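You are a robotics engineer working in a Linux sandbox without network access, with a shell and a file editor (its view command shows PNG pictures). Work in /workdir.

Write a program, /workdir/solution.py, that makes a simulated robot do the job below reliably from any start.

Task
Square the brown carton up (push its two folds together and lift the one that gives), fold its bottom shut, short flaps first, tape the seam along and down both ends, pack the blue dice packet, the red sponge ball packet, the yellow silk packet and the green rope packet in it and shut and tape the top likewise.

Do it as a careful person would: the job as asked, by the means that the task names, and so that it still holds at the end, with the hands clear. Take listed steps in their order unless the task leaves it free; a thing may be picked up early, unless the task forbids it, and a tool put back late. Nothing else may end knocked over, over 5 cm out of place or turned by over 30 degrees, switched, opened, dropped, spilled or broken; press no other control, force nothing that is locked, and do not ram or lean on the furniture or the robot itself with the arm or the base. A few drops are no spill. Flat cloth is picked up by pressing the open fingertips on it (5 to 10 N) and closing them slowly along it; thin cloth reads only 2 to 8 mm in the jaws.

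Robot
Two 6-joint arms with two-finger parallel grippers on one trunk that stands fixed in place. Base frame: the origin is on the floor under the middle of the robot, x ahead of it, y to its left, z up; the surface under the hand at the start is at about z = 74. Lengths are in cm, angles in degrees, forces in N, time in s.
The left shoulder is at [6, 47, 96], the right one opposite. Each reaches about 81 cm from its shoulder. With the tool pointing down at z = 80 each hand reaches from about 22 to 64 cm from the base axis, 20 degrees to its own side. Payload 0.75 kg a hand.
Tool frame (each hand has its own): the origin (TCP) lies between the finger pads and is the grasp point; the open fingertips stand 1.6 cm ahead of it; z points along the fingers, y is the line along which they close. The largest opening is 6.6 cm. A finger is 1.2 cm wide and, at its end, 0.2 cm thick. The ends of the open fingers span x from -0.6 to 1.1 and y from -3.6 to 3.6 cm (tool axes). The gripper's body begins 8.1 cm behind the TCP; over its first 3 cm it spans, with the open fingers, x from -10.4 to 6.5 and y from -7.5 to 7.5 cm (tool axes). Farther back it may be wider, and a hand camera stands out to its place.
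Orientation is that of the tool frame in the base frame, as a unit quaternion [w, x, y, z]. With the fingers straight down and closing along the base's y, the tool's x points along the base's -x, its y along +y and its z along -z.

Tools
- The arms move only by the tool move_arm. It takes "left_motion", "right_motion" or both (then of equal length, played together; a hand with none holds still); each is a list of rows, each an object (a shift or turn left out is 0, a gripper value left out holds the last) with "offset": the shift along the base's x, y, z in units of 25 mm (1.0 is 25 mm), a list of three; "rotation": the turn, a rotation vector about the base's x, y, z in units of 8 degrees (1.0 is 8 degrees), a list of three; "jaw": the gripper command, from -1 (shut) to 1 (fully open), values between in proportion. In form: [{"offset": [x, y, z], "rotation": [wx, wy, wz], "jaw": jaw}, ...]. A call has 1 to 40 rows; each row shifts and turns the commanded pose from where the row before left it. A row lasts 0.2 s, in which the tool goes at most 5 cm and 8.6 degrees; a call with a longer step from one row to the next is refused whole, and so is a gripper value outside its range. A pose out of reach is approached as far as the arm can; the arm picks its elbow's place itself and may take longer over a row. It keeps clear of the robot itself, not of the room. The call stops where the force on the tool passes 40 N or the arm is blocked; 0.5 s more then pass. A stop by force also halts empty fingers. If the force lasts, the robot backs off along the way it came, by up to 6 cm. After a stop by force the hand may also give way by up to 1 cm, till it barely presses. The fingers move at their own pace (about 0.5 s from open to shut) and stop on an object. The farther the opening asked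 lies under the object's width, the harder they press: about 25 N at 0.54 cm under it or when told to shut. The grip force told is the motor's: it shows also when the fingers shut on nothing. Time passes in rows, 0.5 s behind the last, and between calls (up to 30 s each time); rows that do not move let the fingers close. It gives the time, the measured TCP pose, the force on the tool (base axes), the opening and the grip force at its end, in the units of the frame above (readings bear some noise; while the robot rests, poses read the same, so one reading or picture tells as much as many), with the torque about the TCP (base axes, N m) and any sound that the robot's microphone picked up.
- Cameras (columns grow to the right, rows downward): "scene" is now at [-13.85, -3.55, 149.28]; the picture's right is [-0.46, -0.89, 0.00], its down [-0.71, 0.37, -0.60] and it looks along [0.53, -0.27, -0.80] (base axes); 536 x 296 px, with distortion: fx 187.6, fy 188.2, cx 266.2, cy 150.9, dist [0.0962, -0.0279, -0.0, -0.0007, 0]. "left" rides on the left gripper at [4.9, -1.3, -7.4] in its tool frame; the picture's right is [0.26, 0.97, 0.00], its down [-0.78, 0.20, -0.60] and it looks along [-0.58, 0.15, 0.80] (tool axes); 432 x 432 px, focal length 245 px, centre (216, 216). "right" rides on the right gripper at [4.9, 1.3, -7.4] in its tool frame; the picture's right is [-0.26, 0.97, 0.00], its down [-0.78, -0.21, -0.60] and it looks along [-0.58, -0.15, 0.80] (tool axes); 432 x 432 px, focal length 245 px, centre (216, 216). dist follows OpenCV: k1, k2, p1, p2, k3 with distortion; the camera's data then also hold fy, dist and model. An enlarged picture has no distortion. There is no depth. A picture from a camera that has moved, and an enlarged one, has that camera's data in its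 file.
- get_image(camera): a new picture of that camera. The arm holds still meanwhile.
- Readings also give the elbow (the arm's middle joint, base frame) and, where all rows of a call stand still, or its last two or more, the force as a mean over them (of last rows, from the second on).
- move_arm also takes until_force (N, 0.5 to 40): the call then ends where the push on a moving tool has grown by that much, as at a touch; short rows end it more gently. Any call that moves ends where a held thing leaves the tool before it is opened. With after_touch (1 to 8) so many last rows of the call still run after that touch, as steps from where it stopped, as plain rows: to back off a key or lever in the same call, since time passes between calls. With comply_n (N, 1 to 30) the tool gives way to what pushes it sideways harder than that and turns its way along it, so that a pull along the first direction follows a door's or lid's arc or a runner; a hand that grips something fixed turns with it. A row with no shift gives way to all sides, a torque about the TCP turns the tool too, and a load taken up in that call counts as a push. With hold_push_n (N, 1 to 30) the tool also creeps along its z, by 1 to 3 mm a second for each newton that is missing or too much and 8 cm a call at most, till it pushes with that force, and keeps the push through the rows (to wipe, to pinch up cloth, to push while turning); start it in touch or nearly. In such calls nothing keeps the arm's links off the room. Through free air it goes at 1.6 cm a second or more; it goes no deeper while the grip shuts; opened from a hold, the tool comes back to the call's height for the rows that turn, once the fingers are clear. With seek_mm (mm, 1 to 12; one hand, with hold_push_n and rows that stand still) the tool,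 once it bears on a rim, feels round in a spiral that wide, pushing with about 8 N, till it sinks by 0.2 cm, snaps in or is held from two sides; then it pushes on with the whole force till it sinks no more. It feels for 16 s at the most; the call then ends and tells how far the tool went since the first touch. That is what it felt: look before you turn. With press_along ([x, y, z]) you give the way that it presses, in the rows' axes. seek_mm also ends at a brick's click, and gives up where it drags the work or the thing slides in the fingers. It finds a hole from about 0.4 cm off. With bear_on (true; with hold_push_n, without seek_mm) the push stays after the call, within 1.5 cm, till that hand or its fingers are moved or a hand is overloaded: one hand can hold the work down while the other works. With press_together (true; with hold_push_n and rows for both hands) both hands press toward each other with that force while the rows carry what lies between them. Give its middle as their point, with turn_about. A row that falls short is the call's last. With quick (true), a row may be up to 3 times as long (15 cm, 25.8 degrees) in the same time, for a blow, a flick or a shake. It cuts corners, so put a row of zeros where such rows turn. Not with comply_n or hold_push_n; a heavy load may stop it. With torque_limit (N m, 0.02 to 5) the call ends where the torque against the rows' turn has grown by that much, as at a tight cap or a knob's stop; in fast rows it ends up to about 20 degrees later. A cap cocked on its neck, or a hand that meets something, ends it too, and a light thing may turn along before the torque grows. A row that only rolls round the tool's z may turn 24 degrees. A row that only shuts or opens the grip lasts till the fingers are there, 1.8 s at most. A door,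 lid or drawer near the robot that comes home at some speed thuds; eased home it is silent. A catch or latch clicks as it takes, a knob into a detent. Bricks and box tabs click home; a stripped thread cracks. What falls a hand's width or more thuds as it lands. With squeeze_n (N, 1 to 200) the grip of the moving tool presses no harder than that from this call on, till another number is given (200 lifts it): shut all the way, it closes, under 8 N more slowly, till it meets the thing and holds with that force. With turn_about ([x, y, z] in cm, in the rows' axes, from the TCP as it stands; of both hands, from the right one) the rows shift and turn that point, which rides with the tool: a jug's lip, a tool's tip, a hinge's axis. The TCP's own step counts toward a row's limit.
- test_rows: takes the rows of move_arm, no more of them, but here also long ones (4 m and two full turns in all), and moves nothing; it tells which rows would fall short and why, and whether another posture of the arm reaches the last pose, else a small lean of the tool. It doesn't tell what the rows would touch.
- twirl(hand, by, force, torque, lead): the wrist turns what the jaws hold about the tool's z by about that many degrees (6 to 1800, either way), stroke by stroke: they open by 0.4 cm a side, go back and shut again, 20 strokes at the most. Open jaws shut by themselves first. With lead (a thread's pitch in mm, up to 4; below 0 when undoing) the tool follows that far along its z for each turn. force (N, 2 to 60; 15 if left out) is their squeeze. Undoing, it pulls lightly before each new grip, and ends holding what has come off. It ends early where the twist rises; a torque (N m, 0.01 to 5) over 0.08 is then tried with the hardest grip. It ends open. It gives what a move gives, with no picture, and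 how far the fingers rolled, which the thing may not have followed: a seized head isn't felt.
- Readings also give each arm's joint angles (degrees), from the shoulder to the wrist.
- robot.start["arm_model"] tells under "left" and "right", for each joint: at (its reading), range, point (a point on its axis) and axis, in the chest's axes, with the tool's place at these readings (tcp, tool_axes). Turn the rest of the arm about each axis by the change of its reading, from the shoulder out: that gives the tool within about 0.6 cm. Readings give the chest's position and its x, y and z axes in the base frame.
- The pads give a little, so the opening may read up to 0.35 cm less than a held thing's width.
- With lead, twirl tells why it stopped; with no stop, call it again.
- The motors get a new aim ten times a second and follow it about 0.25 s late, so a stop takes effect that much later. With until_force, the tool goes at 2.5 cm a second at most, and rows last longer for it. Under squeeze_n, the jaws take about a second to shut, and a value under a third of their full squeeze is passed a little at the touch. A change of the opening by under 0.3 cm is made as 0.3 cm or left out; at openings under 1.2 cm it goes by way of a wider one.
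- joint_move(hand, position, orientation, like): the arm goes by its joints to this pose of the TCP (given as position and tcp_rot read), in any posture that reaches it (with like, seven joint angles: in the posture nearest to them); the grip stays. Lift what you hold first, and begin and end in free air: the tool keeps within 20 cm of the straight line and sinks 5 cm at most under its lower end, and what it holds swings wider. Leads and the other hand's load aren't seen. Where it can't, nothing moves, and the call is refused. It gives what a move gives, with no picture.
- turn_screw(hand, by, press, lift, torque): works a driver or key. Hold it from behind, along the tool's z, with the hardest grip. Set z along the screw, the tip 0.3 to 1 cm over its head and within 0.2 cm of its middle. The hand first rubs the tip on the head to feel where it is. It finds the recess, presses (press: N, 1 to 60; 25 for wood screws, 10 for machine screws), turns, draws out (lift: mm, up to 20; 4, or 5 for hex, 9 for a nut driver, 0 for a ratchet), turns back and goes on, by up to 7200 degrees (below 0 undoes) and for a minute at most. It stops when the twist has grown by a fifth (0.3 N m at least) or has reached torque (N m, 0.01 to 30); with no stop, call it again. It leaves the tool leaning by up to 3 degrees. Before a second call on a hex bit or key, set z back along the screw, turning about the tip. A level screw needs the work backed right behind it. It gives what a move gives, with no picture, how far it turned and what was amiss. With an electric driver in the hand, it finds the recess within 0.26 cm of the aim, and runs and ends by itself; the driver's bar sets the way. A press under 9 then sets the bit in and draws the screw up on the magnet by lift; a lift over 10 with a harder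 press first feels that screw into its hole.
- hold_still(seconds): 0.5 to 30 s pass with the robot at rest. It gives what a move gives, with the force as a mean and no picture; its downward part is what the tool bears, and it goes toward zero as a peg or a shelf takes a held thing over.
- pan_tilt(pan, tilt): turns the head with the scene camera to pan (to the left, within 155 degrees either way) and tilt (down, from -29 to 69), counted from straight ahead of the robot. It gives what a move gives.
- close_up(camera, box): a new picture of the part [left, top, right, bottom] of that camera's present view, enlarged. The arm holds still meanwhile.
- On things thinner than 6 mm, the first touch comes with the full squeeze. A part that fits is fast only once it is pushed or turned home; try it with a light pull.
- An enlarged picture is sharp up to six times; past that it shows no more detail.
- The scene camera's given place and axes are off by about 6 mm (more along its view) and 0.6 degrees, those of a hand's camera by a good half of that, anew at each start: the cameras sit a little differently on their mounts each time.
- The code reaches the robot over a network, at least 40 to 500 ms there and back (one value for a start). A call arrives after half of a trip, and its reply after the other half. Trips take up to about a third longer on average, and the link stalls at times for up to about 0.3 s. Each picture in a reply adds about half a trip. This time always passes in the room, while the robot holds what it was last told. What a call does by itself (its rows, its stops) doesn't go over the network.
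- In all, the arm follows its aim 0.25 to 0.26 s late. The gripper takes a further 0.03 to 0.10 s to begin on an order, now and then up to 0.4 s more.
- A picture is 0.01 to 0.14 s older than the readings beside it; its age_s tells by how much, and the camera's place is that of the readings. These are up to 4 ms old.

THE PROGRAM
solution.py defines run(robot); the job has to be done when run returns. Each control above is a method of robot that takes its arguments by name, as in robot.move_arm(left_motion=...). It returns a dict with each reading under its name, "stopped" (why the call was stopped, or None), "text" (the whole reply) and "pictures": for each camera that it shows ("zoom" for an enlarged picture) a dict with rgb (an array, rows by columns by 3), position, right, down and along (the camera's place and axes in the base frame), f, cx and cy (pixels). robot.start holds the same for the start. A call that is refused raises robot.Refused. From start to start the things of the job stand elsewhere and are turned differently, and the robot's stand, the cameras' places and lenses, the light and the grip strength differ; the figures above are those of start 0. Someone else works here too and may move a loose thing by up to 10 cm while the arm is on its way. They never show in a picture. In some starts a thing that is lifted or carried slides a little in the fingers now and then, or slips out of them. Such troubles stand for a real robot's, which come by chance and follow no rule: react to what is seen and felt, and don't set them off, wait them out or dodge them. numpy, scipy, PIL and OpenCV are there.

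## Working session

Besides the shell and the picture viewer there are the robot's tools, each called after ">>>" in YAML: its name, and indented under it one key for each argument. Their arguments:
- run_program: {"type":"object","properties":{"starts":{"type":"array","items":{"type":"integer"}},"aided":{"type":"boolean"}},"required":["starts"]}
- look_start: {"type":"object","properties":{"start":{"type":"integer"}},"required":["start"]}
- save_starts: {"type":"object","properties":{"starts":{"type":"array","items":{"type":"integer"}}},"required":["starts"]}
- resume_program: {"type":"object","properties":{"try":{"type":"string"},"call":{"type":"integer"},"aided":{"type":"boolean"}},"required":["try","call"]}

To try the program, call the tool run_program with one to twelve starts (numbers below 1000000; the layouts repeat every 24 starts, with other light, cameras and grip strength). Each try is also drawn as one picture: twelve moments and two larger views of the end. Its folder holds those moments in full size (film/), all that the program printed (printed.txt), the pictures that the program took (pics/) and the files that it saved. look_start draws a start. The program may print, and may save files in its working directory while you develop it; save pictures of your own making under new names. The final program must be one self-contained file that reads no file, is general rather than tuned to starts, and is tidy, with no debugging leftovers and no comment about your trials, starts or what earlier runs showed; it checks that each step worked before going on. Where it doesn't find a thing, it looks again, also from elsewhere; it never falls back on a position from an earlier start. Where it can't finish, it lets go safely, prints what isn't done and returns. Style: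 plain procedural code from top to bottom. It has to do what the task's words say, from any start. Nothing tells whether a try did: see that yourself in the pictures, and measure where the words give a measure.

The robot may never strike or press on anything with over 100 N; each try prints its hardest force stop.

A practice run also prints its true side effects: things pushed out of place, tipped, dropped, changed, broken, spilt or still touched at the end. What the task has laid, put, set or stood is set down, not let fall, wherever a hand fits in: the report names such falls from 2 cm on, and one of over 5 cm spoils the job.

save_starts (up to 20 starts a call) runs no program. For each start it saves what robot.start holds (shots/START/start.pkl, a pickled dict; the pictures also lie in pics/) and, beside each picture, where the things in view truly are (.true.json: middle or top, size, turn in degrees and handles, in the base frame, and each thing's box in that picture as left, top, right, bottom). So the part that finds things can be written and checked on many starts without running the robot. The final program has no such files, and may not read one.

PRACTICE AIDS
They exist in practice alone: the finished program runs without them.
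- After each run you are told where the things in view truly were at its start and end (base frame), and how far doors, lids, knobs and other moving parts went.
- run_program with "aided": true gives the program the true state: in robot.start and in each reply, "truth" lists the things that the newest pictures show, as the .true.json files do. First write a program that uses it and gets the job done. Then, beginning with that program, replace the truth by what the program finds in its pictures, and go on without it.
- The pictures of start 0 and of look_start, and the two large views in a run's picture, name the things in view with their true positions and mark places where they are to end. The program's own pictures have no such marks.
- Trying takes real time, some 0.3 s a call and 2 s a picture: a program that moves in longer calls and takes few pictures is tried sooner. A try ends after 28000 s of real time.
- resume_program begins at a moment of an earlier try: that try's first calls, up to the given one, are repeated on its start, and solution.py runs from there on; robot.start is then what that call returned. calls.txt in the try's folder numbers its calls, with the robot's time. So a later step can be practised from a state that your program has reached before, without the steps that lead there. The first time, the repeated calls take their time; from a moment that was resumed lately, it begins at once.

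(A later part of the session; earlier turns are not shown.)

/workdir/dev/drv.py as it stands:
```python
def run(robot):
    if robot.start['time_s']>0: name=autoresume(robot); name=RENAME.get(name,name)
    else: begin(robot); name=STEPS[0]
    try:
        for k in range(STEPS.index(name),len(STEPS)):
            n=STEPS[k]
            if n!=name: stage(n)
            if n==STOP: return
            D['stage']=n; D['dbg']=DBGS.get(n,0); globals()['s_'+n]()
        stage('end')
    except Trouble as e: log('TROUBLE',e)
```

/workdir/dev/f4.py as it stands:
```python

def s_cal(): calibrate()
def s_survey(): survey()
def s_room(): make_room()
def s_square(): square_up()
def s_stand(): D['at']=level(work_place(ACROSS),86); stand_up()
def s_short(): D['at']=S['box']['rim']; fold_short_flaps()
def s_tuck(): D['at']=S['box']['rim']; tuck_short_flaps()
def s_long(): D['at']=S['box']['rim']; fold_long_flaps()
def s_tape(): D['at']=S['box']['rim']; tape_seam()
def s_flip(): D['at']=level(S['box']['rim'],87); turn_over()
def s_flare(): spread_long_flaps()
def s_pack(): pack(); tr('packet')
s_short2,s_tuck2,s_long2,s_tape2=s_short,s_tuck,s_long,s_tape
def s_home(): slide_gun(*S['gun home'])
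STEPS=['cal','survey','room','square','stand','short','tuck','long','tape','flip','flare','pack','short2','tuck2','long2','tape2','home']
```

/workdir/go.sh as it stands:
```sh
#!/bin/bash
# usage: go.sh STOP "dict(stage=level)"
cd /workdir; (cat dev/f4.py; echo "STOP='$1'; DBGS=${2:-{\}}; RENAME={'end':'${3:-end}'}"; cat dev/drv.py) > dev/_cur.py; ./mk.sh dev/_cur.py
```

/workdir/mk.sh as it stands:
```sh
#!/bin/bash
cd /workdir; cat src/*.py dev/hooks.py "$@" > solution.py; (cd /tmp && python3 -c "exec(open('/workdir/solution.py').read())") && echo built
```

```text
truly, at the start (base frame, cm): blue dice packet middle [50.9, 4.5, 76.0], turned 3.0 degrees; brown carton inside top [34.7, -18.7, 81.8], turned -8.0 degrees; red sponge ball packet middle [45.3, 11.0, 76.5], turned -2.0 degrees; yellow silk packet middle [50.3, 17.6, 75.8], turned 2.0 degrees; green rope packet middle [46.2, 23.8, 76.3], turned -3.0 degrees; brown carton left bottom flap middle [30.7, -22.3, 74.8], turned to 0.0 degrees (shut 90.0, open 0.0); brown carton front bottom flap middle [34.1, -23.1, 74.2], turned to 0.0 degrees (shut 90.0, open 0.0); brown carton left wall middle [31.8, -13.9, 74.8], turned to 2.0 degrees (shut 90.0, open 0.0); brown carton back bottom flap middle [49.0, -25.1, 75.1], turned to 0.0 degrees (shut 90.0, open 0.0); brown carton back wall middle [50.2, -16.3, 75.1], turned to 178.0 degrees (shut 90.0, open 0.0); brown carton left top flap middle [33.0, -5.4, 74.8], turned to 0.0 degrees (shut 90.0, open 0.0); brown carton front top flap middle [36.5, -5.5, 74.2], turned to 0.0 degrees (shut 90.0, open 0.0); brown carton back top flap middle [51.3, -7.5, 75.1], turned to 0.0 degrees (shut 90.0, open 0.0); red tape gun middle [44.4, -43.8, 76.9], turned 17.0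 degrees; stock tray middle [48.3, 14.0, 74.6], turned 0.0 degrees; carton leaflet middle [74.7, -12.8, 87.3], turned -89.0 degrees
truly, at the end (base frame, cm): brown carton middle [39.0, -24.0, 79.2], turned 168.0 degrees; blue dice packet middle [45.0, -20.9, 76.1], turned -11.0 degrees; red tape gun middle [44.7, -44.0, 76.9], turned 16.0 degrees; brown carton front top flap middle [39.8, -20.3, 84.3], turned to 90.3 degrees (shut 90.0, open 0.0); red t-shirt middle [59.4, 42.7, 79.0], its own corners (two of the hem, then the upper outer ends) [[55.1, 32.8, 74.6], [56.9, 36.0, 74.5], [63.4, 33.0, 77.4], [61.9, 33.0, 74.8]], the middle of its top edge [61.6, 48.5, 82.3], 12% lying open; brown carton right top flap middle [33.3, -14.9, 83.9], turned to 90.0 degrees (shut 90.0, open 0.0); washing basket middle [60.0, 43.0, 78.2], turned -180.0 degrees; brown carton left top flap middle [47.7, -18.1, 83.9], turned to 90.0 degrees (shut 90.0, open 0.0); brown carton right wall middle [29.5, -14.1, 79.2], turned to 89.1 degrees (shut 90.0, open 0.0); brown carton back top flap middle [41.2, -12.7, 84.3], turned to 90.3 degrees (shut 90.0, open 0.0)
truly, parts that move: brown carton left bottom flap turns from 90 (shut) to 0 (open) degrees: 0 at the start, 0 to 167.2 on the way, 89.7 at the end; brown carton front bottom flap turns from 90 (shut) to 0 (open) degrees: 0 at the start, -1.9 to 91.4 on the way, 90 at the end; brown carton left wall turns from 90 (shut) to 0 (open) degrees: 2 at the start, 2 to 135 on the way, 89.1 at the end; brown carton back bottom flap turns from 90 (shut) to 0 (open) degrees: 0 at the start, -3.1 to 91.4 on the way, 90 at the end; brown carton back wall turns from 90 (shut) to 0 (open) degrees: 178 at the start, 45 to 178 on the way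, 90.9 at the end; brown carton left top flap turns from 90 (shut) to 0 (open) degrees: 0 at the start, 0 to 146.5 on the way, 90 at the end; brown carton front top flap turns from 90 (shut) to 0 (open) degrees: 0 at the start, -63.5 to 90.8 on the way, 90.3 at the end; brown carton back top flap turns from 90 (shut) to 0 (open) degrees: 0 at the start, -61.2 to 90.5 on the way, 90.3 at the end

start 7: the program ran to its end; ended at 483 s after 248 calls; force stops 0; side effects: none; picture: runs/141_start7/film.png
truly, at the start (base frame, cm): brown carton middle [43.0, -17.0, 74.2], turned -90.0 degrees; blue dice packet middle [58.5, 12.1, 76.0], turned 92.0 degrees; brown carton inside top [38.5, -17.0, 81.8], turned -90.0 degrees; red sponge ball packet middle [51.8, 6.7, 76.5], turned 87.0 degrees; yellow silk packet middle [45.3, 11.9, 75.8], turned 91.0 degrees; green rope packet middle [39.0, 8.1, 76.3], turned 86.0 degrees; stock tray middle [48.9, 9.8, 74.6], turned 89.0 degrees; brown carton front bottom flap middle [34.1, -17.0, 74.2], turned to 0.0 degrees (shut 90.0, open 0.0); brown carton left bottom flap middle [34.5, -13.5, 74.8], turned to 0.0 degrees (shut 90.0, open 0.0); brown carton back bottom flap middle [34.1, -32.0, 75.1], turned to 0.0 degrees (shut 90.0, open 0.0); brown carton left wall middle [43.0, -13.5, 74.8], turned to 2.0 degrees (shut 90.0, open 0.0); brown carton back wall middle [43.0, -32.0, 75.1], turned to 178.0 degrees (shut 90.0, open 0.0); brown carton left top flap middle [51.5, -13.5, 74.8], turned to 0.0 degrees (shut 90.0, open 0.0); brown carton front top flap middle [51.9, -17.0, 74.2], turned to 0.0 degrees (shut 90.0, open 0.0); brown carton back top flap middle [51.9, -32.0, 75.1], turned to 0.0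 degrees (shut 90.0, open 0.0)
truly, at the end (base frame, cm): brown carton middle [34.3, -21.4, 86.6], turned -32.0 degrees; blue dice packet middle [58.5, 12.1, 76.0], turned 92.0 degrees; brown carton inside top [38.4, -14.9, 91.1], turned -32.0 degrees; red sponge ball packet middle [51.8, 6.7, 76.5], turned 87.0 degrees; yellow silk packet middle [45.3, 11.9, 75.8], turned 91.0 degrees; green rope packet middle [39.0, 8.1, 76.3], turned 86.0 degrees; brown carton front bottom flap middle [34.3, -21.5, 95.5], turned to -0.7 degrees (shut 90.0, open 0.0); brown carton right bottom flap middle [50.0, -22.9, 95.1], turned to 1.0 degrees (shut 90.0, open 0.0); red tape gun middle [51.0, -53.0, 76.9], turned 10.0 degrees; brown carton right wall middle [50.0, -23.0, 86.6], turned to 66.5 degrees (shut 90.0, open 0.0); brown carton front top flap middle [34.3, -21.4, 77.8], turned to 1.1 degrees (shut 90.0, open 0.0); brown carton left bottom flap middle [31.1, -11.0, 95.1], turned to 0.1 degrees (shut 90.0, open 0.0); brown carton left wall middle [31.1, -11.0, 86.6], turned to 66.5 degrees (shut 90.0, open 0.0); brown carton back bottom flap middle [46.9, -12.5, 95.5], turned to -1.2 degrees (shut 90.0, open 0.0); brown carton right top flap middle [50.0, -23.0, 78.2], turned to -0.0 degrees (shut 90.0, open 0.0); red t-shirt middle [64.4, 37.7, 79.0], its own corners (two of the hem, then the upper outer ends) [[60.1, 27.8, 74.6], [61.9, 31.0, 74.5], [68.4, 28.0, 77.4], [66.9, 28.0, 74.8]], the middle of its top edge [66.6, 43.5, 82.3], 12% lying open
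truly, parts that move: brown carton front bottom flap turns from 90 (shut) to 0 (open) degrees: 0 at the start, -1.9 to 0.8 on the way, -0.7 at the end; brown carton left bottom flap turns from 90 (shut) to 0 (open) degrees: 0 at the start, 0 to 7.2 on the way, 0.1 at the end; brown carton back bottom flap turns from 90 (shut) to 0 (open) degrees: 0 at the start, -6.8 to 0 on the way, -1.2 at the end; brown carton left wall turns from 90 (shut) to 0 (open) degrees: 2 at the start, 2 to 131.8 on the way, 66.5 at the end; brown carton back wall turns from 90 (shut) to 0 (open) degrees: 178 at the start, 48.2 to 178 on the way, 113.5 at the end; brown carton left top flap turns from 90 (shut) to 0 (open) degrees: 0 at the start, 0 to 0 on the way, 0 at the end; brown carton front top flap turns from 90 (shut) to 0 (open) degrees: 0 at the start, 0 to 1.4 on the way, 1.1 at the end; brown carton back top flap turns from 90 (shut) to 0 (open) degrees: 0 at the start, -1.1 to 0.4 on the way, 0.3 at the end

start 10: the program ran to its end; ended at 1939 s after 1120 calls; force stops 1, the hardest at 40 N; side effects: none; picture: runs/141_start10/film.png
truly, at the start (base frame, cm): brown carton middle [47.6, -25.3, 74.2], turned -85.0 degrees; blue dice packet middle [46.0, 5.7, 76.0], turned -91.0 degrees; brown carton inside top [43.1, -25.6, 81.8], turned -85.0 degrees; red sponge ball packet middle [52.9, 10.8, 76.5], turned -96.0 degrees; yellow silk packet middle [59.1, 5.4, 75.8], turned -92.0 degrees; green rope packet middle [65.6, 9.0, 76.3], turned -97.0 degrees; brown carton left bottom flap middle [38.8, -22.5, 74.8], turned to 0.0 degrees (shut 90.0, open 0.0); stock tray middle [55.7, 7.6, 74.6], turned -94.0 degrees; brown carton front bottom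 flap middle [38.7, -26.0, 74.2], turned to 0.0 degrees (shut 90.0, open 0.0); brown carton left wall middle [47.3, -21.8, 74.8], turned to 2.0 degrees (shut 90.0, open 0.0); brown carton back bottom flap middle [39.9, -40.9, 75.1], turned to 0.0 degrees (shut 90.0, open 0.0); brown carton back wall middle [48.8, -40.2, 75.1], turned to 178.0 degrees (shut 90.0, open 0.0); brown carton left top flap middle [55.8, -21.1, 74.8], turned to 0.0 degrees (shut 90.0, open 0.0); brown carton front top flap middle [56.4, -24.6, 74.2], turned to 0.0 degrees (shut 90.0, open 0.0); brown carton back top flap middle [57.7, -39.5, 75.1], turned to 0.0 degrees (shut 90.0, open 0.0)
truly, at the end (base frame, cm): brown carton middle [42.3, -23.1, 79.2], turned 168.0 degrees; green rope packet middle [37.4, -17.6, 76.4], turned 170.0 degrees; brown carton front top flap middle [43.1, -19.3, 84.3], turned to 90.1 degrees (shut 90.0, open 0.0); brown carton right top flap middle [36.7, -13.9, 83.9], turned to 90.0 degrees (shut 90.0, open 0.0); red tape gun middle [59.6, -57.9, 76.9], turned -7.0 degrees
truly, parts that move: brown carton left bottom flap turns from 90 (shut) to 0 (open) degrees: 0 at the start, 0 to 170.5 on the way, 89.7 at the end; brown carton front bottom flap turns from 90 (shut) to 0 (open) degrees: 0 at the start, -3.3 to 90.8 on the way, 90 at the end; brown carton left wall turns from 90 (shut) to 0 (open) degrees: 2 at the start, 2 to 135 on the way, 89.1 at the end; brown carton back bottom flap turns from 90 (shut) to 0 (open) degrees: 0 at the start, -6 to 90.8 on the way, 90 at the end; brown carton back wall turns from 90 (shut) to 0 (open) degrees: 178 at the start, 45 to 178 on the way, 90.9 at the end; brown carton left top flap turns from 90 (shut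) to 0 (open) degrees: 0 at the start, 0 to 146.5 on the way, 90 at the end; brown carton front top flap turns from 90 (shut) to 0 (open) degrees: 0 at the start, -57.1 to 90.4 on the way, 90.1 at the end; brown carton back top flap turns from 90 (shut) to 0 (open) degrees: 0 at the start, -52.8 to 90.3 on the way, 90.3 at the end

start 14: the program ran to its end; ended at 2036 s after 1172 calls; force stops 1, the hardest at 52 N; side effects: none; picture: runs/141_start14/film.png
truly, at the start (base frame, cm): blue dice packet middle [42.2, 15.7, 76.0], turned -102.0 degrees; brown carton inside top [36.9, -14.6, 81.8], turned -105.0 degrees; red sponge ball packet middle [49.9, 19.4, 76.5], turned -107.0 degrees; yellow silk packet middle [55.0, 12.8, 75.8], turned -103.0 degrees; green rope packet middle [62.0, 15.1, 76.3], turned -108.0 degrees; brown carton left bottom flap middle [33.9, -10.2, 74.8], turned to 0.0 degrees (shut 90.0, open 0.0); brown carton front bottom flap middle [32.6, -13.5, 74.2], turned to 0.0 degrees (shut 90.0, open 0.0); brown carton left wall middle [42.1, -12.3, 74.8], turned to 2.0 degrees (shut 90.0, open 0.0); brown carton back bottom flap middle [28.8, -28.0, 75.1], turned to 0.0 degrees (shut 90.0, open 0.0); brown carton back wall middle [37.4, -30.2, 75.1], turned to 178.0 degrees (shut 90.0, open 0.0); brown carton left top flap middle [50.3, -14.5, 74.8], turned to 0.0 degrees (shut 90.0, open 0.0); brown carton front top flap middle [49.8, -18.0, 74.2], turned to 0.0 degrees (shut 90.0, open 0.0); brown carton back top flap middle [46.0, -32.5, 75.1], turned to 0.0 degrees (shut 90.0, open 0.0)
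truly, at the end (base frame, cm): brown carton middle [37.8, -23.3, 79.2], turned 168.0 degrees; green rope packet middle [33.1, -18.2, 76.4], turned 168.0 degrees; brown carton front top flap middle [38.6, -19.6, 84.3], turned to 89.9 degrees (shut 90.0, open 0.0); red tape gun middle [54.4, -47.8, 76.9], turned 19.0 degrees; brown carton right top flap middle [32.1, -14.2, 83.9], turned to 90.0 degrees (shut 90.0, open 0.0); brown carton left top flap middle [46.5, -17.3, 83.9], turned to 90.0 degrees (shut 90.0, open 0.0); brown carton front bottom flap middle [38.6, -19.6, 74.2], turned to 90.0 degrees (shut 90.0, open 0.0); brown carton right wall middle [28.3, -13.5, 79.2], turned to 89.0 degrees (shut 90.0, open 0.0); brown carton back top flap middle [39.9, -12.0, 84.3], turned to 90.3 degrees (shut 90.0, open 0.0)
truly, parts that move: brown carton left bottom flap turns from 90 (shut) to 0 (open) degrees: 0 at the start, -1 to 170.8 on the way, 89.7 at the end; brown carton front bottom flap turns from 90 (shut) to 0 (open) degrees: 0 at the start, -3.5 to 91 on the way, 90 at the end; brown carton left wall turns from 90 (shut) to 0 (open) degrees: 2 at the start, 2 to 135 on the way, 89 at the end; brown carton back bottom flap turns from 90 (shut) to 0 (open) degrees: 0 at the start, -5.3 to 91 on the way, 90 at the end; brown carton back wall turns from 90 (shut) to 0 (open) degrees: 178 at the start, 45 to 178 on the way, 91 at the end; brown carton left top flap turns from 90 (shut) to 0 (open) degrees: 0 at the start, 0 to 146.5 on the way, 90 at the end; brown carton front top flap turns from 90 (shut) to 0 (open) degrees: 0 at the start, -56.8 to 90.4 on the way, 89.9 at the end; brown carton back top flap turns from 90 (shut) to 0 (open) degrees: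 0 at the start, -58.3 to 90.4 on the way, 90.3 at the end

start 17: the program ran to its end; ended at 1729 s after 956 calls; force stops 0; side effects: none; picture: runs/141_start17/film.png
truly, at the start (base frame, cm): brown carton middle [37.8, -18.2, 74.2], turned -62.0 degrees; blue dice packet middle [51.8, 14.4, 76.0], turned 105.0 degrees; brown carton inside top [33.9, -20.3, 81.8], turned -62.0 degrees; red sponge ball packet middle [46.5, 7.7, 76.5], turned 100.0 degrees; yellow silk packet middle [39.0, 11.2, 75.8], turned 104.0 degrees; green rope packet middle [33.8, 6.0, 76.3], turned 99.0 degrees; brown carton back wall middle [45.0, -31.4, 75.1], turned to 178.0 degrees (shut 90.0, open 0.0); brown carton back bottom flap middle [37.2, -35.6, 75.1], turned to 0.0 degrees (shut 90.0, open 0.0); brown carton back top flap middle [52.8, -27.2, 75.1], turned to 0.0 degrees (shut 90.0, open 0.0); brown carton left wall middle [36.2, -15.1, 74.8], turned to 2.0 degrees (shut 90.0, open 0.0); brown carton front bottom flap middle [30.0, -22.4, 74.2], turned to 0.0 degrees (shut 90.0, open 0.0); brown carton left bottom flap middle [28.7, -19.2, 74.8], turned to 0.0 degrees (shut 90.0, open 0.0); brown carton front top flap middle [45.7, -14.0, 74.2], turned to 0.0 degrees (shut 90.0, open 0.0); brown carton left top flap middle [43.6, -11.1, 74.8], turned to 0.0 degrees (shut 90.0, open 0.0); stock tray middle [43.0, 10.0, 74.6], turned 102.0 degrees; red tape gun middle [48.3, -54.0, 76.9], turned 5.0 degrees
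truly, at the end (base frame, cm): brown carton middle [42.5, -16.9, 79.2], turned 108.0 degrees; blue dice packet middle [48.4, -20.9, 76.1], turned 110.0 degrees; brown carton inside top [49.8, -14.5, 74.8], turned 108.0 degrees; yellow silk packet middle [54.2, -17.8, 75.9], turned 108.0 degrees; red tape gun middle [48.8, -54.0, 76.9], turned 4.0 degrees; brown carton front top flap middle [41.0, -17.3, 87.8], turned to -23.6 degrees (shut 90.0, open 0.0); brown carton left top flap middle [52.5, -22.3, 86.2], turned to 54.3 degrees (shut 90.0, open 0.0); red t-shirt middle [59.4, 37.6, 79.0], its own corners (two of the hem, then the upper outer ends) [[55.1, 27.8, 74.6], [56.9, 31.0, 74.5], [63.4, 28.0, 77.4], [61.9, 28.0, 74.8]], the middle of its top edge [61.6, 43.4, 82.3], 12% lying open; brown carton left wall middle [53.4, -25.3, 79.3], turned to 91.3 degrees (shut 90.0, open 0.0); washing basket middle [60.0, 38.0, 78.2], turned 180.0 degrees
truly, parts that move: brown carton back wall turns from 90 (shut) to 0 (open) degrees: 178 at the start, 45 to 178 on the way, 88.7 at the end; brown carton back bottom flap turns from 90 (shut) to 0 (open) degrees: 0 at the start, -9 to 90.7 on the way, 89.9 at the end; brown carton back top flap turns from 90 (shut) to 0 (open) degrees: 0 at the start, -53.4 to 2.8 on the way, -25.9 at the end; brown carton left wall turns from 90 (shut) to 0 (open) degrees: 2 at the start, 2 to 135 on the way, 91.3 at the end; brown carton front bottom flap turns from 90 (shut) to 0 (open) degrees: 0 at the start, -2.3 to 90.6 on the way, 89.9 at the end; brown carton left bottom flap turns from 90 (shut) to 0 (open) degrees: 0 at the start, 0 to 168.1 on the way, 89.7 at the end; brown carton front top flap turns from 90 (shut) to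 0 (open) degrees: 0 at the start, -62 to 4.3 on the way, -23.6 at the end; brown carton left top flap turns from 90 (shut) to 0 (open) degrees: 0 at the start, 0 to 107.1 on the way, 54.3 at the end

start 18: the program ran to its end; ended at 2372 s after 1346 calls; force stops 1, the hardest at 51 N; side effects: none; picture: runs/141_start18/film.png
truly, at the start (base frame, cm): brown carton middle [44.0, -9.2, 74.2], turned -97.0 degrees; blue dice packet middle [58.9, 25.4, 76.0], turned 105.0 degrees; brown carton inside top [39.6, -8.6, 81.8], turned -97.0 degrees; red sponge ball packet middle [53.7, 18.7, 76.5], turned 100.0 degrees; yellow silk packet middle [46.2, 22.1, 75.8], turned 104.0 degrees; green rope packet middle [41.0, 16.9, 76.3], turned 99.0 degrees; stock tray middle [50.1, 20.9, 74.6], turned 102.0 degrees; brown carton front bottom flap middle [35.2, -8.1, 74.2], turned to 0.0 degrees (shut 90.0, open 0.0); brown carton left bottom flap middle [36.0, -4.7, 74.8], turned to 0.0 degrees (shut 90.0, open 0.0); brown carton back bottom flap middle [33.4, -23.0, 75.1], turned to 0.0 degrees (shut 90.0, open 0.0); brown carton left wall middle [44.4, -5.7, 74.8], turned to 2.0 degrees (shut 90.0, open 0.0); brown carton back wall middle [42.2, -24.1, 75.1], turned to 178.0 degrees (shut 90.0, open 0.0); brown carton left top flap middle [52.9, -6.7, 74.8], turned to 0.0 degrees (shut 90.0, open 0.0); brown carton front top flap middle [52.8, -10.2, 74.2], turned to 0.0 degrees (shut 90.0, open 0.0); brown carton back top flap middle [51.1, -25.1, 75.1], turned to 0.0 degrees (shut 90.0, open 0.0); red t-shirt middle [64.4, 47.6, 79.0], its own corners (two of the hem, then the upper outer ends) [[60.1, 37.8, 74.6], [61.9, 41.0, 74.5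], [68.4, 38.0, 77.4], [66.9, 38.0, 74.8]], the middle of its top edge [66.6, 53.4, 82.3], 12% lying open
truly, at the end (base frame, cm): brown carton middle [38.3, -24.3, 79.2], turned 168.0 degrees; blue dice packet middle [44.6, -21.5, 76.1], turned 170.0 degrees; red tape gun middle [48.8, -44.6, 76.9], turned -1.0 degrees; brown carton front top flap middle [39.1, -20.5, 84.3], turned to 89.6 degrees (shut 90.0, open 0.0); brown carton right top flap middle [32.5, -15.1, 83.9], turned to 90.0 degrees (shut 90.0, open 0.0); red t-shirt middle [64.4, 47.6, 79.0], its own corners (two of the hem, then the upper outer ends) [[60.1, 37.8, 74.6], [61.9, 41.0, 74.5], [68.4, 38.0, 77.4], [66.9, 38.0, 74.8]], the middle of its top edge [66.6, 53.4, 82.3], 12% lying open; brown carton right wall middle [28.8, -14.4, 79.2], turned to 88.7 degrees (shut 90.0, open 0.0); brown carton back top flap middle [40.3, -12.9, 84.3], turned to 90.3 degrees (shut 90.0, open 0.0)
truly, parts that move: brown carton front bottom flap turns from 90 (shut) to 0 (open) degrees: 0 at the start, -28.9 to 90.6 on the way, 90 at the end; brown carton left bottom flap turns from 90 (shut) to 0 (open) degrees: 0 at the start, 0 to 162.5 on the way, 89.7 at the end; brown carton back bottom flap turns from 90 (shut) to 0 (open) degrees: 0 at the start, -15.3 to 90.8 on the way, 90 at the end; brown carton left wall turns from 90 (shut) to 0 (open) degrees: 2 at the start, 2 to 133.9 on the way, 88.7 at the end; brown carton back wall turns from 90 (shut) to 0 (open) degrees: 178 at the start, 46.1 to 178 on the way, 91.3 at the end; brown carton left top flap turns from 90 (shut) to 0 (open) degrees: 0 at the start, 0 to 146.5 on the way, 90 at the end; brown carton front top flap turns from 90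 (shut) to 0 (open) degrees: 0 at the start, -53.6 to 90.4 on the way, 89.6 at the end; brown carton back top flap turns from 90 (shut) to 0 (open) degrees: 0 at the start, -52.2 to 90.4 on the way, 90.3 at the end

start 19: the program ran to its end; ended at 2563 s after 1295 calls; force stops 2, the hardest at 40 N; side effects: none; picture: runs/141_start19/film.png
truly, at the start (base frame, cm): blue dice packet middle [39.4, 4.4, 76.0], turned 0.0 degrees; brown carton inside top [40.4, -22.9, 81.8], turned -111.0 degrees; red sponge ball packet middle [34.2, 11.1, 76.5], turned -5.0 degrees; yellow silk packet middle [39.5, 17.5, 75.8], turned -1.0 degrees; green rope packet middle [35.8, 23.8, 76.3], turned -6.0 degrees; brown carton left wall middle [45.8, -21.2, 74.8], turned to 2.0 degrees (shut 90.0, open 0.0); brown carton left top flap middle [53.8, -24.3, 74.8], turned to 0.0 degrees (shut 90.0, open 0.0); brown carton front top flap middle [52.8, -27.7, 74.2], turned to 0.0 degrees (shut 90.0, open 0.0); brown carton back wall middle [39.1, -38.5, 75.1], turned to 178.0 degrees (shut 90.0, open 0.0); brown carton left bottom flap middle [37.9, -18.2, 74.8], turned to 0.0 degrees (shut 90.0, open 0.0); brown carton front bottom flap middle [36.3, -21.3, 74.2], turned to 0.0 degrees (shut 90.0, open 0.0); brown carton back top flap middle [47.4, -41.7, 75.1], turned to 0.0 degrees (shut 90.0, open 0.0); brown carton back bottom flap middle [30.9, -35.3, 75.1], turned to 0.0 degrees (shut 90.0, open 0.0); stock tray middle [37.3, 14.0, 74.6], turned -3.0 degrees; red tape gun middle [51.3, -58.0, 76.9], turned 11.0 degrees; carton leaflet middle [79.9, -16.7, 87.3], turned -84.0 degrees
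truly, at the end (base frame, cm): brown carton middle [39.0, -23.4, 79.2], turned 167.0 degrees; blue dice packet middle [44.8, -20.4, 76.1], turned -11.0 degrees; brown carton front top flap middle [39.9, -19.6, 84.3], turned to 90.2 degrees (shut 90.0, open 0.0); red tape gun middle [52.4, -57.8, 76.9], turned 10.0 degrees; brown carton right top flap middle [33.4, -14.2, 83.9], turned to 90.0 degrees (shut 90.0, open 0.0); brown carton right wall middle [29.7, -13.4, 79.2], turned to 89.1 degrees (shut 90.0, open 0.0); brown carton back top flap middle [41.3, -12.0, 84.3], turned to 90.3 degrees (shut 90.0, open 0.0)
truly, parts that move: brown carton left wall turns from 90 (shut) to 0 (open) degrees: 2 at the start, 2 to 135 on the way, 89.1 at the end; brown carton left top flap turns from 90 (shut) to 0 (open) degrees: 0 at the start, 0 to 146.5 on the way, 90 at the end; brown carton front top flap turns from 90 (shut) to 0 (open) degrees: 0 at the start, -59.7 to 90.5 on the way, 90.2 at the end; brown carton back wall turns from 90 (shut) to 0 (open) degrees: 178 at the start, 45 to 178 on the way, 90.9 at the end; brown carton left bottom flap turns from 90 (shut) to 0 (open) degrees: 0 at the start, 0 to 167.6 on the way, 89.7 at the end; brown carton front bottom flap turns from 90 (shut) to 0 (open) degrees: 0 at the start, -2 to 91.2 on the way, 90 at the end; brown carton back top flap turns from 90 (shut) to 0 (open) degrees: 0 at the start, -57.8 to 90.4 on the way, 90.3 at the end; brown carton back bottom flap turns from 90 (shut) to 0 (open) degrees: 0 at the start, -5.1 to 91.2 on the way, 90 at the end

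start 20: the program ran to its end; ended at 1152 s after 664 calls; force stops 1, the hardest at 40 N; side effects: none; picture: runs/141_start20/film.png
truly, at the start (base frame, cm): brown carton middle [39.4, -11.6, 74.2], turned -90.0 degrees; blue dice packet middle [30.2, 11.3, 76.0], turned -87.0 degrees; brown carton inside top [34.9, -11.7, 81.8], turned -90.0 degrees; red sponge ball packet middle [36.7, 16.8, 76.5], turned -92.0 degrees; yellow silk packet middle [43.3, 11.8, 75.8], turned -88.0 degrees; green rope packet middle [49.5, 15.8, 76.3], turned -93.0 degrees; brown carton left bottom flap middle [30.9, -8.2, 74.8], turned to 0.0 degrees (shut 90.0, open 0.0); brown carton front bottom flap middle [30.5, -11.7, 74.2], turned to 0.0 degrees (shut 90.0, open 0.0); brown carton left wall middle [39.4, -8.1, 74.8], turned to 2.0 degrees (shut 90.0, open 0.0); brown carton back bottom flap middle [30.6, -26.7, 75.1], turned to 0.0 degrees (shut 90.0, open 0.0); brown carton left top flap middle [47.9, -8.1, 74.8], turned to 0.0 degrees (shut 90.0, open 0.0); brown carton back wall middle [39.5, -26.6, 75.1], turned to 178.0 degrees (shut 90.0, open 0.0); brown carton front top flap middle [48.3, -11.6, 74.2], turned to 0.0 degrees (shut 90.0, open 0.0); brown carton back top flap middle [48.4, -26.6, 75.1], turned to 0.0 degrees (shut 90.0, open 0.0); stock tray middle [39.7, 13.8, 74.6], turned -90.0 degrees; red tape gun middle [43.1, -48.6, 76.9], turned 13.0 degrees
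truly, at the end (base frame, cm): brown carton middle [34.4, -27.5, 79.2], turned 94.0 degrees; blue dice packet middle [23.0, -4.8, 75.4], turned -64.0 degrees; brown carton inside top [42.1, -27.0, 74.8], turned 94.0 degrees; red sponge ball packet middle [36.7, 17.2, 76.5], turned -93.0 degrees; yellow silk packet middle [43.3, 11.8, 75.8], turned -88.0 degrees; green rope packet middle [49.5, 15.8, 76.3], turned -93.0 degrees; brown carton left top flap middle [42.8, -38.0, 87.7], turned to -0.1 degrees (shut 90.0, open 0.0); brown carton front top flap middle [33.0, -27.6, 87.8], turned to -21.8 degrees (shut 90.0, open 0.0); brown carton left wall middle [42.8, -38.0, 79.2], turned to 89.0 degrees (shut 90.0, open 0.0); red tape gun middle [43.6, -48.4, 76.9], turned 12.0 degrees; brown carton left bottom flap middle [42.5, -34.2, 74.6], turned to 89.9 degrees (shut 90.0, open 0.0); brown carton back top flap middle [51.7, -26.1, 87.6], turned to -29.8 degrees (shut 90.0, open 0.0); brown carton front bottom flap middle [38.2, -27.2, 74.2], turned to 90.0 degrees (shut 90.0, open 0.0); brown carton right top flap middle [41.4, -15.7, 87.7], turned to 0.1 degrees (shut 90.0, open 0.0); brown carton back wall middle [49.8, -26.2, 79.2], turned to 91.0 degrees (shut 90.0, open 0.0); red t-shirt middle [59.4, 42.6, 79.0], its own corners (two of the hem, then the upper outer ends) [[55.1, 32.8, 74.6], [56.9, 36.0, 74.5], [63.4, 33.0, 77.4], [61.9, 33.0, 74.8]], the middle of its top edge [61.6, 48.4, 82.3], 12% lying open
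truly, parts that move: brown carton left bottom flap turns from 90 (shut) to 0 (open) degrees: 0 at the start, 0 to 165.7 on the way, 89.9 at the end; brown carton front bottom flap turns from 90 (shut) to 0 (open) degrees: 0 at the start, -2 to 90.8 on the way, 90 at the end; brown carton left wall turns from 90 (shut) to 0 (open) degrees: 2 at the start, 2 to 135 on the way, 89 at the end; brown carton back bottom flap turns from 90 (shut) to 0 (open) degrees: 0 at the start, -7.7 to 90.7 on the way, 90.2 at the end; brown carton left top flap turns from 90 (shut) to 0 (open) degrees: 0 at the start, -0.1 to 0 on the way, -0.1 at the end; brown carton back wall turns from 90 (shut) to 0 (open) degrees: 178 at the start, 45 to 178 on the way, 91 at the end; brown carton front top flap turns from 90 (shut) to 0 (open) degrees: 0 at the start, -60.4 to 3.9 on the way, -21.8 at the end; brown carton back top flap turns from 90 (shut) to 0 (open) degrees: 0 at the start, -60.6 to 2.9 on the way, -29.8 at the end

start 21: the program ran to its end; ended at 1537 s after 919 calls; force stops 1, the hardest at 52 N; side effects: none; picture: runs/141_start21/film.png
truly, at the start (base frame, cm): brown carton middle [37.4, -4.2, 74.2], turned -88.0 degrees; blue dice packet middle [34.2, 18.6, 76.0], turned -86.0 degrees; brown carton inside top [33.0, -4.3, 81.8], turned -88.0 degrees; red sponge ball packet middle [40.6, 24.2, 76.5], turned -91.0 degrees; yellow silk packet middle [47.3, 19.4, 75.8], turned -87.0 degrees; green rope packet middle [53.5, 23.5, 76.3], turned -92.0 degrees; brown carton left bottom flap middle [28.8, -1.0, 74.8], turned to 0.0 degrees (shut 90.0, open 0.0); brown carton front bottom flap middle [28.5, -4.5, 74.2], turned to 0.0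 degrees (shut 90.0, open 0.0); stock tray middle [43.7, 21.3, 74.6], turned -89.0 degrees; brown carton left wall middle [37.3, -0.7, 74.8], turned to 2.0 degrees (shut 90.0, open 0.0); brown carton back bottom flap middle [29.1, -19.5, 75.1], turned to 0.0 degrees (shut 90.0, open 0.0); brown carton back wall middle [38.0, -19.2, 75.1], turned to 178.0 degrees (shut 90.0, open 0.0); brown carton left top flap middle [45.8, -0.4, 74.8], turned to 0.0 degrees (shut 90.0, open 0.0); brown carton front top flap middle [46.3, -3.9, 74.2], turned to 0.0 degrees (shut 90.0, open 0.0); brown carton back top flap middle [46.8, -18.8, 75.1], turned to 0.0 degrees (shut 90.0, open 0.0); red tape gun middle [44.3, -37.6, 76.9], turned 12.0 degrees
truly, at the end (base frame, cm): brown carton middle [32.3, -11.5, 79.2], turned 94.0 degrees; brown carton inside top [40.0, -11.0, 74.8], turned 94.0 degrees; red sponge ball packet middle [42.1, -11.2, 78.3], turned 178.0 degrees; yellow silk packet middle [44.5, -16.3, 79.7], turned -73.0 degrees; green rope packet middle [36.6, -10.8, 79.1], turned 2.0 degrees; red tape gun middle [45.0, -42.6, 76.9], turned 28.0 degrees; brown carton left top flap middle [40.7, -21.7, 87.8], turned to 1.5 degrees (shut 90.0, open 0.0); brown carton left wall middle [40.7, -21.8, 79.3], turned to 87.8 degrees (shut 90.0, open 0.0); red t-shirt middle [59.4, 52.6, 79.0], its own corners (two of the hem, then the upper outer ends) [[55.1, 42.8, 74.6], [56.9, 46.0, 74.5], [63.4, 43.0, 77.4], [61.9, 43.0, 74.8]], the middle of its top edge [61.6, 58.4, 82.3], 12% lying open; brown carton front top flap middle [30.8, -11.6, 87.8], turned to -23.0 degrees (shut 90.0, open 0.0); washing basket middle [60.0, 53.0, 78.2], turned 180.0 degrees; stock tray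 middle [44.0, 21.9, 74.6], turned -89.0 degrees
truly, parts that move: brown carton left bottom flap turns from 90 (shut) to 0 (open) degrees: 0 at the start, 0 to 165.9 on the way, 89.7 at the end; brown carton front bottom flap turns from 90 (shut) to 0 (open) degrees: 0 at the start, -2 to 90.4 on the way, 89.7 at the end; brown carton left wall turns from 90 (shut) to 0 (open) degrees: 2 at the start, 2 to 135 on the way, 87.8 at the end; brown carton back bottom flap turns from 90 (shut) to 0 (open) degrees: 0 at the start, -14 to 90.4 on the way, 89.7 at the end; brown carton back wall turns from 90 (shut) to 0 (open) degrees: 178 at the start, 45 to 178 on the way, 92.2 at the end; brown carton left top flap turns from 90 (shut) to 0 (open) degrees: 0 at the start, -0.2 to 2.7 on the way, 1.5 at the end; brown carton front top flap turns from 90 (shut) to 0 (open) degrees: 0 at the start, -61.2 to 5.5 on the way, -23 at the end; brown carton back top flap turns from 90 (shut) to 0 (open) degrees: 0 at the start, -59.3 to 5.3 on the way, -30.1 at the end
```

```bash
cd /workdir; python3 dev/sm.py 141 | grep -v "held thing left\|: {\|tuck2.*MOVED" | cut -c1-230
```

```text
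== 141_start0 square:68 stand:123 short:138 long:213 tape:247 flip:426 pack:479 short2:730 long2:818 tape2:877 end:1059
   pack [618] MOVED yellow silk packet [43.9 3.2 75.8] [42.0, 8.3, 75.8] hand 7 ['pick', 'follow', 'move', 'call']
   pack [621] left sees yellow [41. 2.1 75.8] 264 err [-0.7 -7. ] 1
   pack [723] MOVED green rope packet [37.9 -28.7 77.4] [37.5, -28.8, 76.4] hand 2 ['set_down', 'jaws', 'move', 'call']
== 141_start1 square:87 stand:150 short:165
   square [135] STOP row 3 (right hand): the arm was blocked; the commanded pose is now the measured call move
   short [259] box [44.3 -15.2 91.6] -93 fit 0.43 err [3.1 -4.1] -72 skew -1/-1 [22 48 -6 6] [1 1 -6 0]
   short [261] box [44.3 -15.2 91.6] -92 fit 0.42 err [3. -4.1] -71 skew -1/-1 [22 53 -7 6] [1 1 -7 0]
   short [263] box [36.4 -8.6 91.6] -95 fit 0.22 err [-7.8 4.5] -74 skew 15/27 [25 58 -7 6] [1 1 -1 0]
   short [265] box [36.4 -6.5 91.6] -98 fit 0.22 err [-7.8 6.6] -77 skew 13/27 [65 72 -6 5] [1 1 -1 0]
   short [266] TROUBLE I cannot find the box as it should stand now
== 141_start3 square:68 stand:128 short:143 long:249 tape:283 flip:463 pack:516 short2:757 long2:845 tape2:904 end:1210
   pack [697] MOVED red sponge ball packet [45. -15.2 77.7] [45.3, -15.2, 76.6] hand 2 ['set_down', 'jaws', 'move', 'call']
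   pack [750] MOVED blue dice packet [39.8 -27.4 77.1] [39.6, -27.5, 76.1] hand 2 ['set_down', 'jaws', 'move', 'call']
   tape2 (-1,F)F
== 141_start4 square:86 stand:212 short:227 long:302 tape:336 flip:515 pack:568 short2:809 long2:897 tape2:956 end:1155
   tape [343] gun near [46.1 -50.5 76.9] 18 err [1.7 0.8] 1
   flip [543] STOP row 4 (left hand): at 40 N call move
   pack [749] MOVED red sponge ball packet [45.5 -16. 77.6] [45.9, -16.0, 76.6] hand 2 ['set_down', 'jaws', 'move', 'call']
== 141_start7 square:67 stand:130 short:145
   square [112] STOP row 3 (right hand): the arm was blocked; the commanded pose is now the measured call move
   short [239] box [43.5 -12.3 91.6] -82 fit 0.29 err [2.9 4.7] -50 skew 6/23 [65 83 -2 0] [1 0 -1 -1]
   short [240] box [43.2 -12.3 91.6] -84 fit 0.30 err [2.7 4.7] -52 skew 5/23 [65 83 -3 0] [1 0 -1 -1]
   short [242] box [43.5 -12.3 91.6] -82 fit 0.27 err [3. 4.7] -50 skew 6/23 [67 83 -1 0] [1 0 -1 -1]
   short [243] box [43.4 -12.1 91.6] -82 fit 0.28 err [2.9 4.9] -50 skew 4/23 [65 82 -3 1] [1 0 -1 -1]
   short [245] box [48.8 -7.4 91.6] -87 fit 0.18 err [8.2 9.6] -55 skew -0/23 [58 49 -2 1] [1 0 -1 -1]
   short [247] box [46.5 -4.5 91.6] -81 fit 0.26 err [6. 12.5] -49 skew -3/23 [70 57 -1 0] [1 0 -1 -1]
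   short [248] TROUBLE I cannot find the box as it should stand now
== 141_start10 square:87 stand:145 short:160 long:235 tape:269 flip:446 pack:499 short2:775 long2:863 tape2:922 end:1120
   survey [65] yellow [59.4 4.8 75.8] 77 err [0.3 -0.6] -11
   survey [67] green [65.4 8.4 76.3] 89 err [-0.2 -0.6] 6
   flip [474] STOP row 3 (right hand): at 40 N call move
   pack [706] green [55. 3.3 76.3] 17 err [3.4 -2.2] 88
   pack [708] left sees green NOT FOUND
   pack [740] MOVED green rope packet [39.4 -9.2 75.7] [46.6, -8.3, 75.7] hand 7 ['pick', 'follow', 'move', 'call']
   pack [743] right sees green NOT FOUND
== 141_start14 square:87 stand:205 short:220 long:295 tape:329 flip:511 pack:564 short2:823 long2:911 tape2:970 end:1172
   flip [539] STOP row 3 (right hand): at 52 N call move
   pack [771] green [50.3 16.5 76.3] 83 err [0.7 -0.3] 8
== 141_start17 square:67 stand:277 short:292 long:367 tape:401 flip:581 pack:634 short2:886
   square [166] push_folds 25 None
   pack [851] MOVED blue dice packet [42. -8.4 75.4] [37.9, -11.5, 75.4] hand 7 ['pick', 'follow', 'move', 'call']
   pack [854] right sees blue NOT FOUND
   tuck2 [947] box [44.2 -7.3 84.3] 8 fit 0.34 err [-5.6 7.2] 80 skew 1/1 [53 57 -32 -36] [54 57 -32 -24]
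   tuck2 [948] box [43.8 -7.4 84.3] 12 fit 0.43 err [-6. 7.1] 84 skew -2/-2 [43 58 -15 -36] [54 58 -15 -24]
   tuck2 [950] box [44.3 -7.4 84.3] 9 fit 0.33 err [-5.5 7.2] 81 skew 0/0 [53 58 -33 -36] [54 58 -33 -24]
   tuck2 [951] box [43.8 -7.4 84.3] 12 fit 0.42 err [-6. 7.1] 84 skew -3/-3 [43 58 -11 -37] [54 58 -11 -24]
   tuck2 [953] box [46.1 -5.9 84.3] -28 fit 0.20 err [-3.8 8.8] 44 skew -0/1 [55 58 -34 -34] [54 57 -26 -24]
   tuck2 [955] box [46. -4. 84.3] -28 fit 0.17 err [-3.9 10.7] 44 skew 1/1 [54 60 -32 -37] [54 57 -26 -24]
   tuck2 [956] TROUBLE I cannot find the box as it should stand now
== 141_start18 square:87 stand:160 short:175 long:414 tape:448 flip:631 pack:684 short2:925 long2:1013 tape2:1072 end:1346
   flip [659] STOP row 3 (right hand): at 51 N call move
   pack [716] left sees green [41.5 18.2 76.3] 272 err [0.5 1.3] -7
   pack [769] left sees yellow [46.5 23.6 75.8] 278 err [0.3 1.5] -6
   pack [773] left sees yellow [46. 24.1 75.8] 277 err [-0.2 2. ] -7
   pack [826] left sees red [54.1 19.7 76.5] 273 err [0.4 1. ] -7
   pack [879] left sees blue [59. 26.5 76. ] 277 err [0.1 1.1] -8
   tape2 (-1,F)F
   tape2 [1308] >> right row 2 (row 2: joint 5 at its end ; short by 0.5 cm and 0.0 degrees) / heard: rip
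== 141_start19 square:68 stand:383 short:398 long:461 tape:495 flip:673 pack:726 short2:967 long2:1055 tape2:1114 end:1295
   square [174] STOP row 6 (left hand): at 40 N call move
   square [184] flat NOT FOUND
   square [187] flat [40.8 -26. 74.7] 86 err [-0. 0.1] 179
   square [313] push_folds 28 None
   flip [700] STOP row 3 (right hand): at 40 N call move
== 141_start20 square:67 stand:124 short:139 long:214 tape:248 flip:427 pack:480
   flip [456] STOP row 3 (left hand): at 40 N call move
   pack [538] MOVED blue dice packet [29.8 -4.5 75.4] [25.1, -4.7, 75.4] hand 7 ['pick', 'follow', 'move', 'call']
   pack [541] right sees blue NOT FOUND
   pack [664] TROUBLE I cannot get the blue packet into the box
== 141_start21 square:86 stand:134 short:149 long:286 tape:320 flip:500 pack:553 short2:793
   square [115] STOP row 3 (right hand): the arm was blocked; the commanded pose is now the measured call move
   pack [681] MOVED red sponge ball packet [44.1 -16.2 79.9] [45.1, -21.1, 78.3] hand 2 ['set_down', 'jaws', 'move', 'call']
   pack [732] STOP row 4 (right hand): at 52 N call move
   pack [786] MOVED green rope packet [40.7 -14.8 79.3] [40.8, -17.9, 79.4] hand 0 ['set_down', 'jaws', 'move', 'call']
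   short2 [821] MOVED blue dice packet [37.6 -22.5 76.1] [37.5, -21.5, 76.1] hand 16 ['push_short_flaps', 'follow', 'move', 'call']
   short2 [821] MOVED red sponge ball packet [42.8 -16.8 78.3] [42.7, -15.8, 78.3] hand 16 ['push_short_flaps', 'follow', 'move', 'call']
   short2 [821] MOVED yellow silk packet [45.1 -21.8 79.8] [45.0, -20.8, 79.8] hand 12 ['push_short_flaps', 'follow', 'move', 'call']
   short2 [821] MOVED green rope packet [37.3 -15.8 79.1] [37.2, -14.8, 79.1] hand 16 ['push_short_flaps', 'follow', 'move', 'call']
   short2 [919] TROUBLE the short flaps do not stay folded
```

```bash
cd /workdir && for s in 1 7; do echo == $s; awk '/ck square/,0' runs/141_start$s/log.txt | grep -v "score" | cut -c1-170 | head -40; done
```

```text
== 1
[87] #### ck square t=152.4
[89] flat [ 43.  -21.3  74.7] 269 err [-0.3 -0. ] 0
[103] flat [ 40.2 -22.9  74.7] 268 err [-0.2  0. ] 1
[110] touch left True tip z 74.19
[112] touch right True tip z 74.19
[135]   STOP row 3 (right hand): the arm was blocked; the commanded pose is now the measured call move
[149] push_folds 25 [ 45.8 -11.2  74. ]
[150] box [ 48.3 -11.7  81.8] -102 fit 0.84  -1 skew 12/22 [ 0  1  4 -1] [ 0  1  4 -1] wall 71
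[150] #### ck stand t=292.9
[165] box [ 41.2 -15.1  91.6] -84 fit 0.86 err [-0.3  0.1] 1 skew 19/17 [ 0 -1 -6  4] [ 0 -1 -1  1]
[165] #### ck short t=331.1
[177] box [ 41.5 -19.1  91.6] -83 fit 0.92 err [-0.4  0.1] -0 skew 8/10 [ 0 -1 -7  5] [ 0  0 -1  0]
[196] box [ 40.8 -15.6  91.6] -86 fit 0.98 err [-0.4  0.3] 0 skew 7/9 [-2  1 -7  5] [ 0  1 -1  0]
[208] box [ 40.7 -17.4  91.6] -85 fit 1.01 err [-0.4  0. ] 0 skew 8/8 [ 0 -2 -7  6] [ 0 -2 -1  1]
[220] box [ 40.7 -19.4  91.6] -84 fit 0.95 err [-0.4  0.1] 0 skew 8/8 [ 0 -2 -7  6] [ 0  0 -1  1]
[239] box [ 40.9 -15.7  91.6] -86 fit 1.02 err [-0.5  0.3] -1 skew 7/9 [-1  0 -8  6] [ 0  0 -1  1]
[259] box [ 44.3 -15.2  91.6] -93 fit 0.43 err [ 3.1 -4.1] -72 skew -1/-1 [22 48 -6  6] [ 1  1 -6  0]
[261] box [ 44.3 -15.2  91.6] -92 fit 0.42 err [ 3.  -4.1] -71 skew -1/-1 [22 53 -7  6] [ 1  1 -7  0]
[263] box [36.4 -8.6 91.6] -95 fit 0.22 err [-7.8  4.5] -74 skew 15/27 [25 58 -7  6] [ 1  1 -1  0]
[265] box [36.4 -6.5 91.6] -98 fit 0.22 err [-7.8  6.6] -77 skew 13/27 [65 72 -6  5] [ 1  1 -1  0]
[266] TROUBLE I cannot find the box as it should stand now
== 7
[67] #### ck square t=101.7
[69] flat [ 42.8 -24.2  74.7] 271 err [-0.2  0.3] 1
[83] flat [ 39.4 -25.1  74.7] 271 err [-0.2  0.3] 1
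[90] touch left True tip z 73.45
[92] touch right True tip z 73.70
[112]   STOP row 3 (right hand): the arm was blocked; the commanded pose is now the measured call move
[129] push_folds 25 [ 43.4 -14.3  74. ]
[130] box [ 43.4 -14.2  81.8] -91 fit 1.00  1 skew 10/10 [ 0  1  1 -1] [ 0  1  1 -1] wall 80
[130] #### ck stand t=233.4
[145] box [ 40.6 -16.2  91.6] -86 fit 0.86 err [-0.3  0.3] 0 skew 11/11 [1 0 0 1] [0 0 0 1]
[145] #### ck short t=269.9
[157] box [ 40.2 -19.2  91.6] -85 fit 0.97 err [-0.4  0.4] 1 skew 10/10 [ 0  1 -1  1] [0 0 0 0]
[176] box [ 40.3 -15.9  91.6] -85 fit 0.86 err [-0.4  0.3] 1 skew 11/11 [-1  0 -1  1] [ 0  0  0 -1]
[188] box [ 40.2 -18.9  91.6] -83 fit 0.86 err [-0.2 -0.1] 2 skew 10/8 [ 0 -3 -1  1] [ 0 -3  0  0]
[207] box [ 40.6 -15.5  91.6] -87 fit 0.88 err [-0.4  0.3] 0 skew 6/8 [0 1 0 0] [0 1 0 0]
[219] box [ 40.1 -17.3  91.6] -86 fit 0.96 err [-0.4  0.2] 0 skew 8/7 [ 1  0 -1  1] [0 0 0 0]
[239] box [ 43.5 -12.3  91.6] -82 fit 0.29 err [2.9 4.7] -50 skew 6/23 [65 83 -2  0] [ 1  0 -1 -1]
[240] box [ 43.2 -12.3  91.6] -84 fit 0.30 err [2.7 4.7] -52 skew 5/23 [65 83 -3  0] [ 1  0 -1 -1]
[242] box [ 43.5 -12.3  91.6] -82 fit 0.27 err [3.  4.7] -50 skew 6/23 [67 83 -1  0] [ 1  0 -1 -1]
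[243] box [ 43.4 -12.1  91.6] -82 fit 0.28 err [2.9 4.9] -50 skew 4/23 [65 82 -3  1] [ 1  0 -1 -1]
[245] box [48.8 -7.4 91.6] -87 fit 0.18 err [8.2 9.6] -55 skew -0/23 [58 49 -2  1] [ 1  0 -1 -1]
[247] box [46.5 -4.5 91.6] -81 fit 0.26 err [ 6.  12.5] -49 skew -3/23 [70 57 -1  0] [ 1  0 -1 -1]
[248] TROUBLE I cannot find the box as it should stand now
```

```bash
cd /workdir && ./go.sh stand "dict(square=3)"
```

```text
built
```

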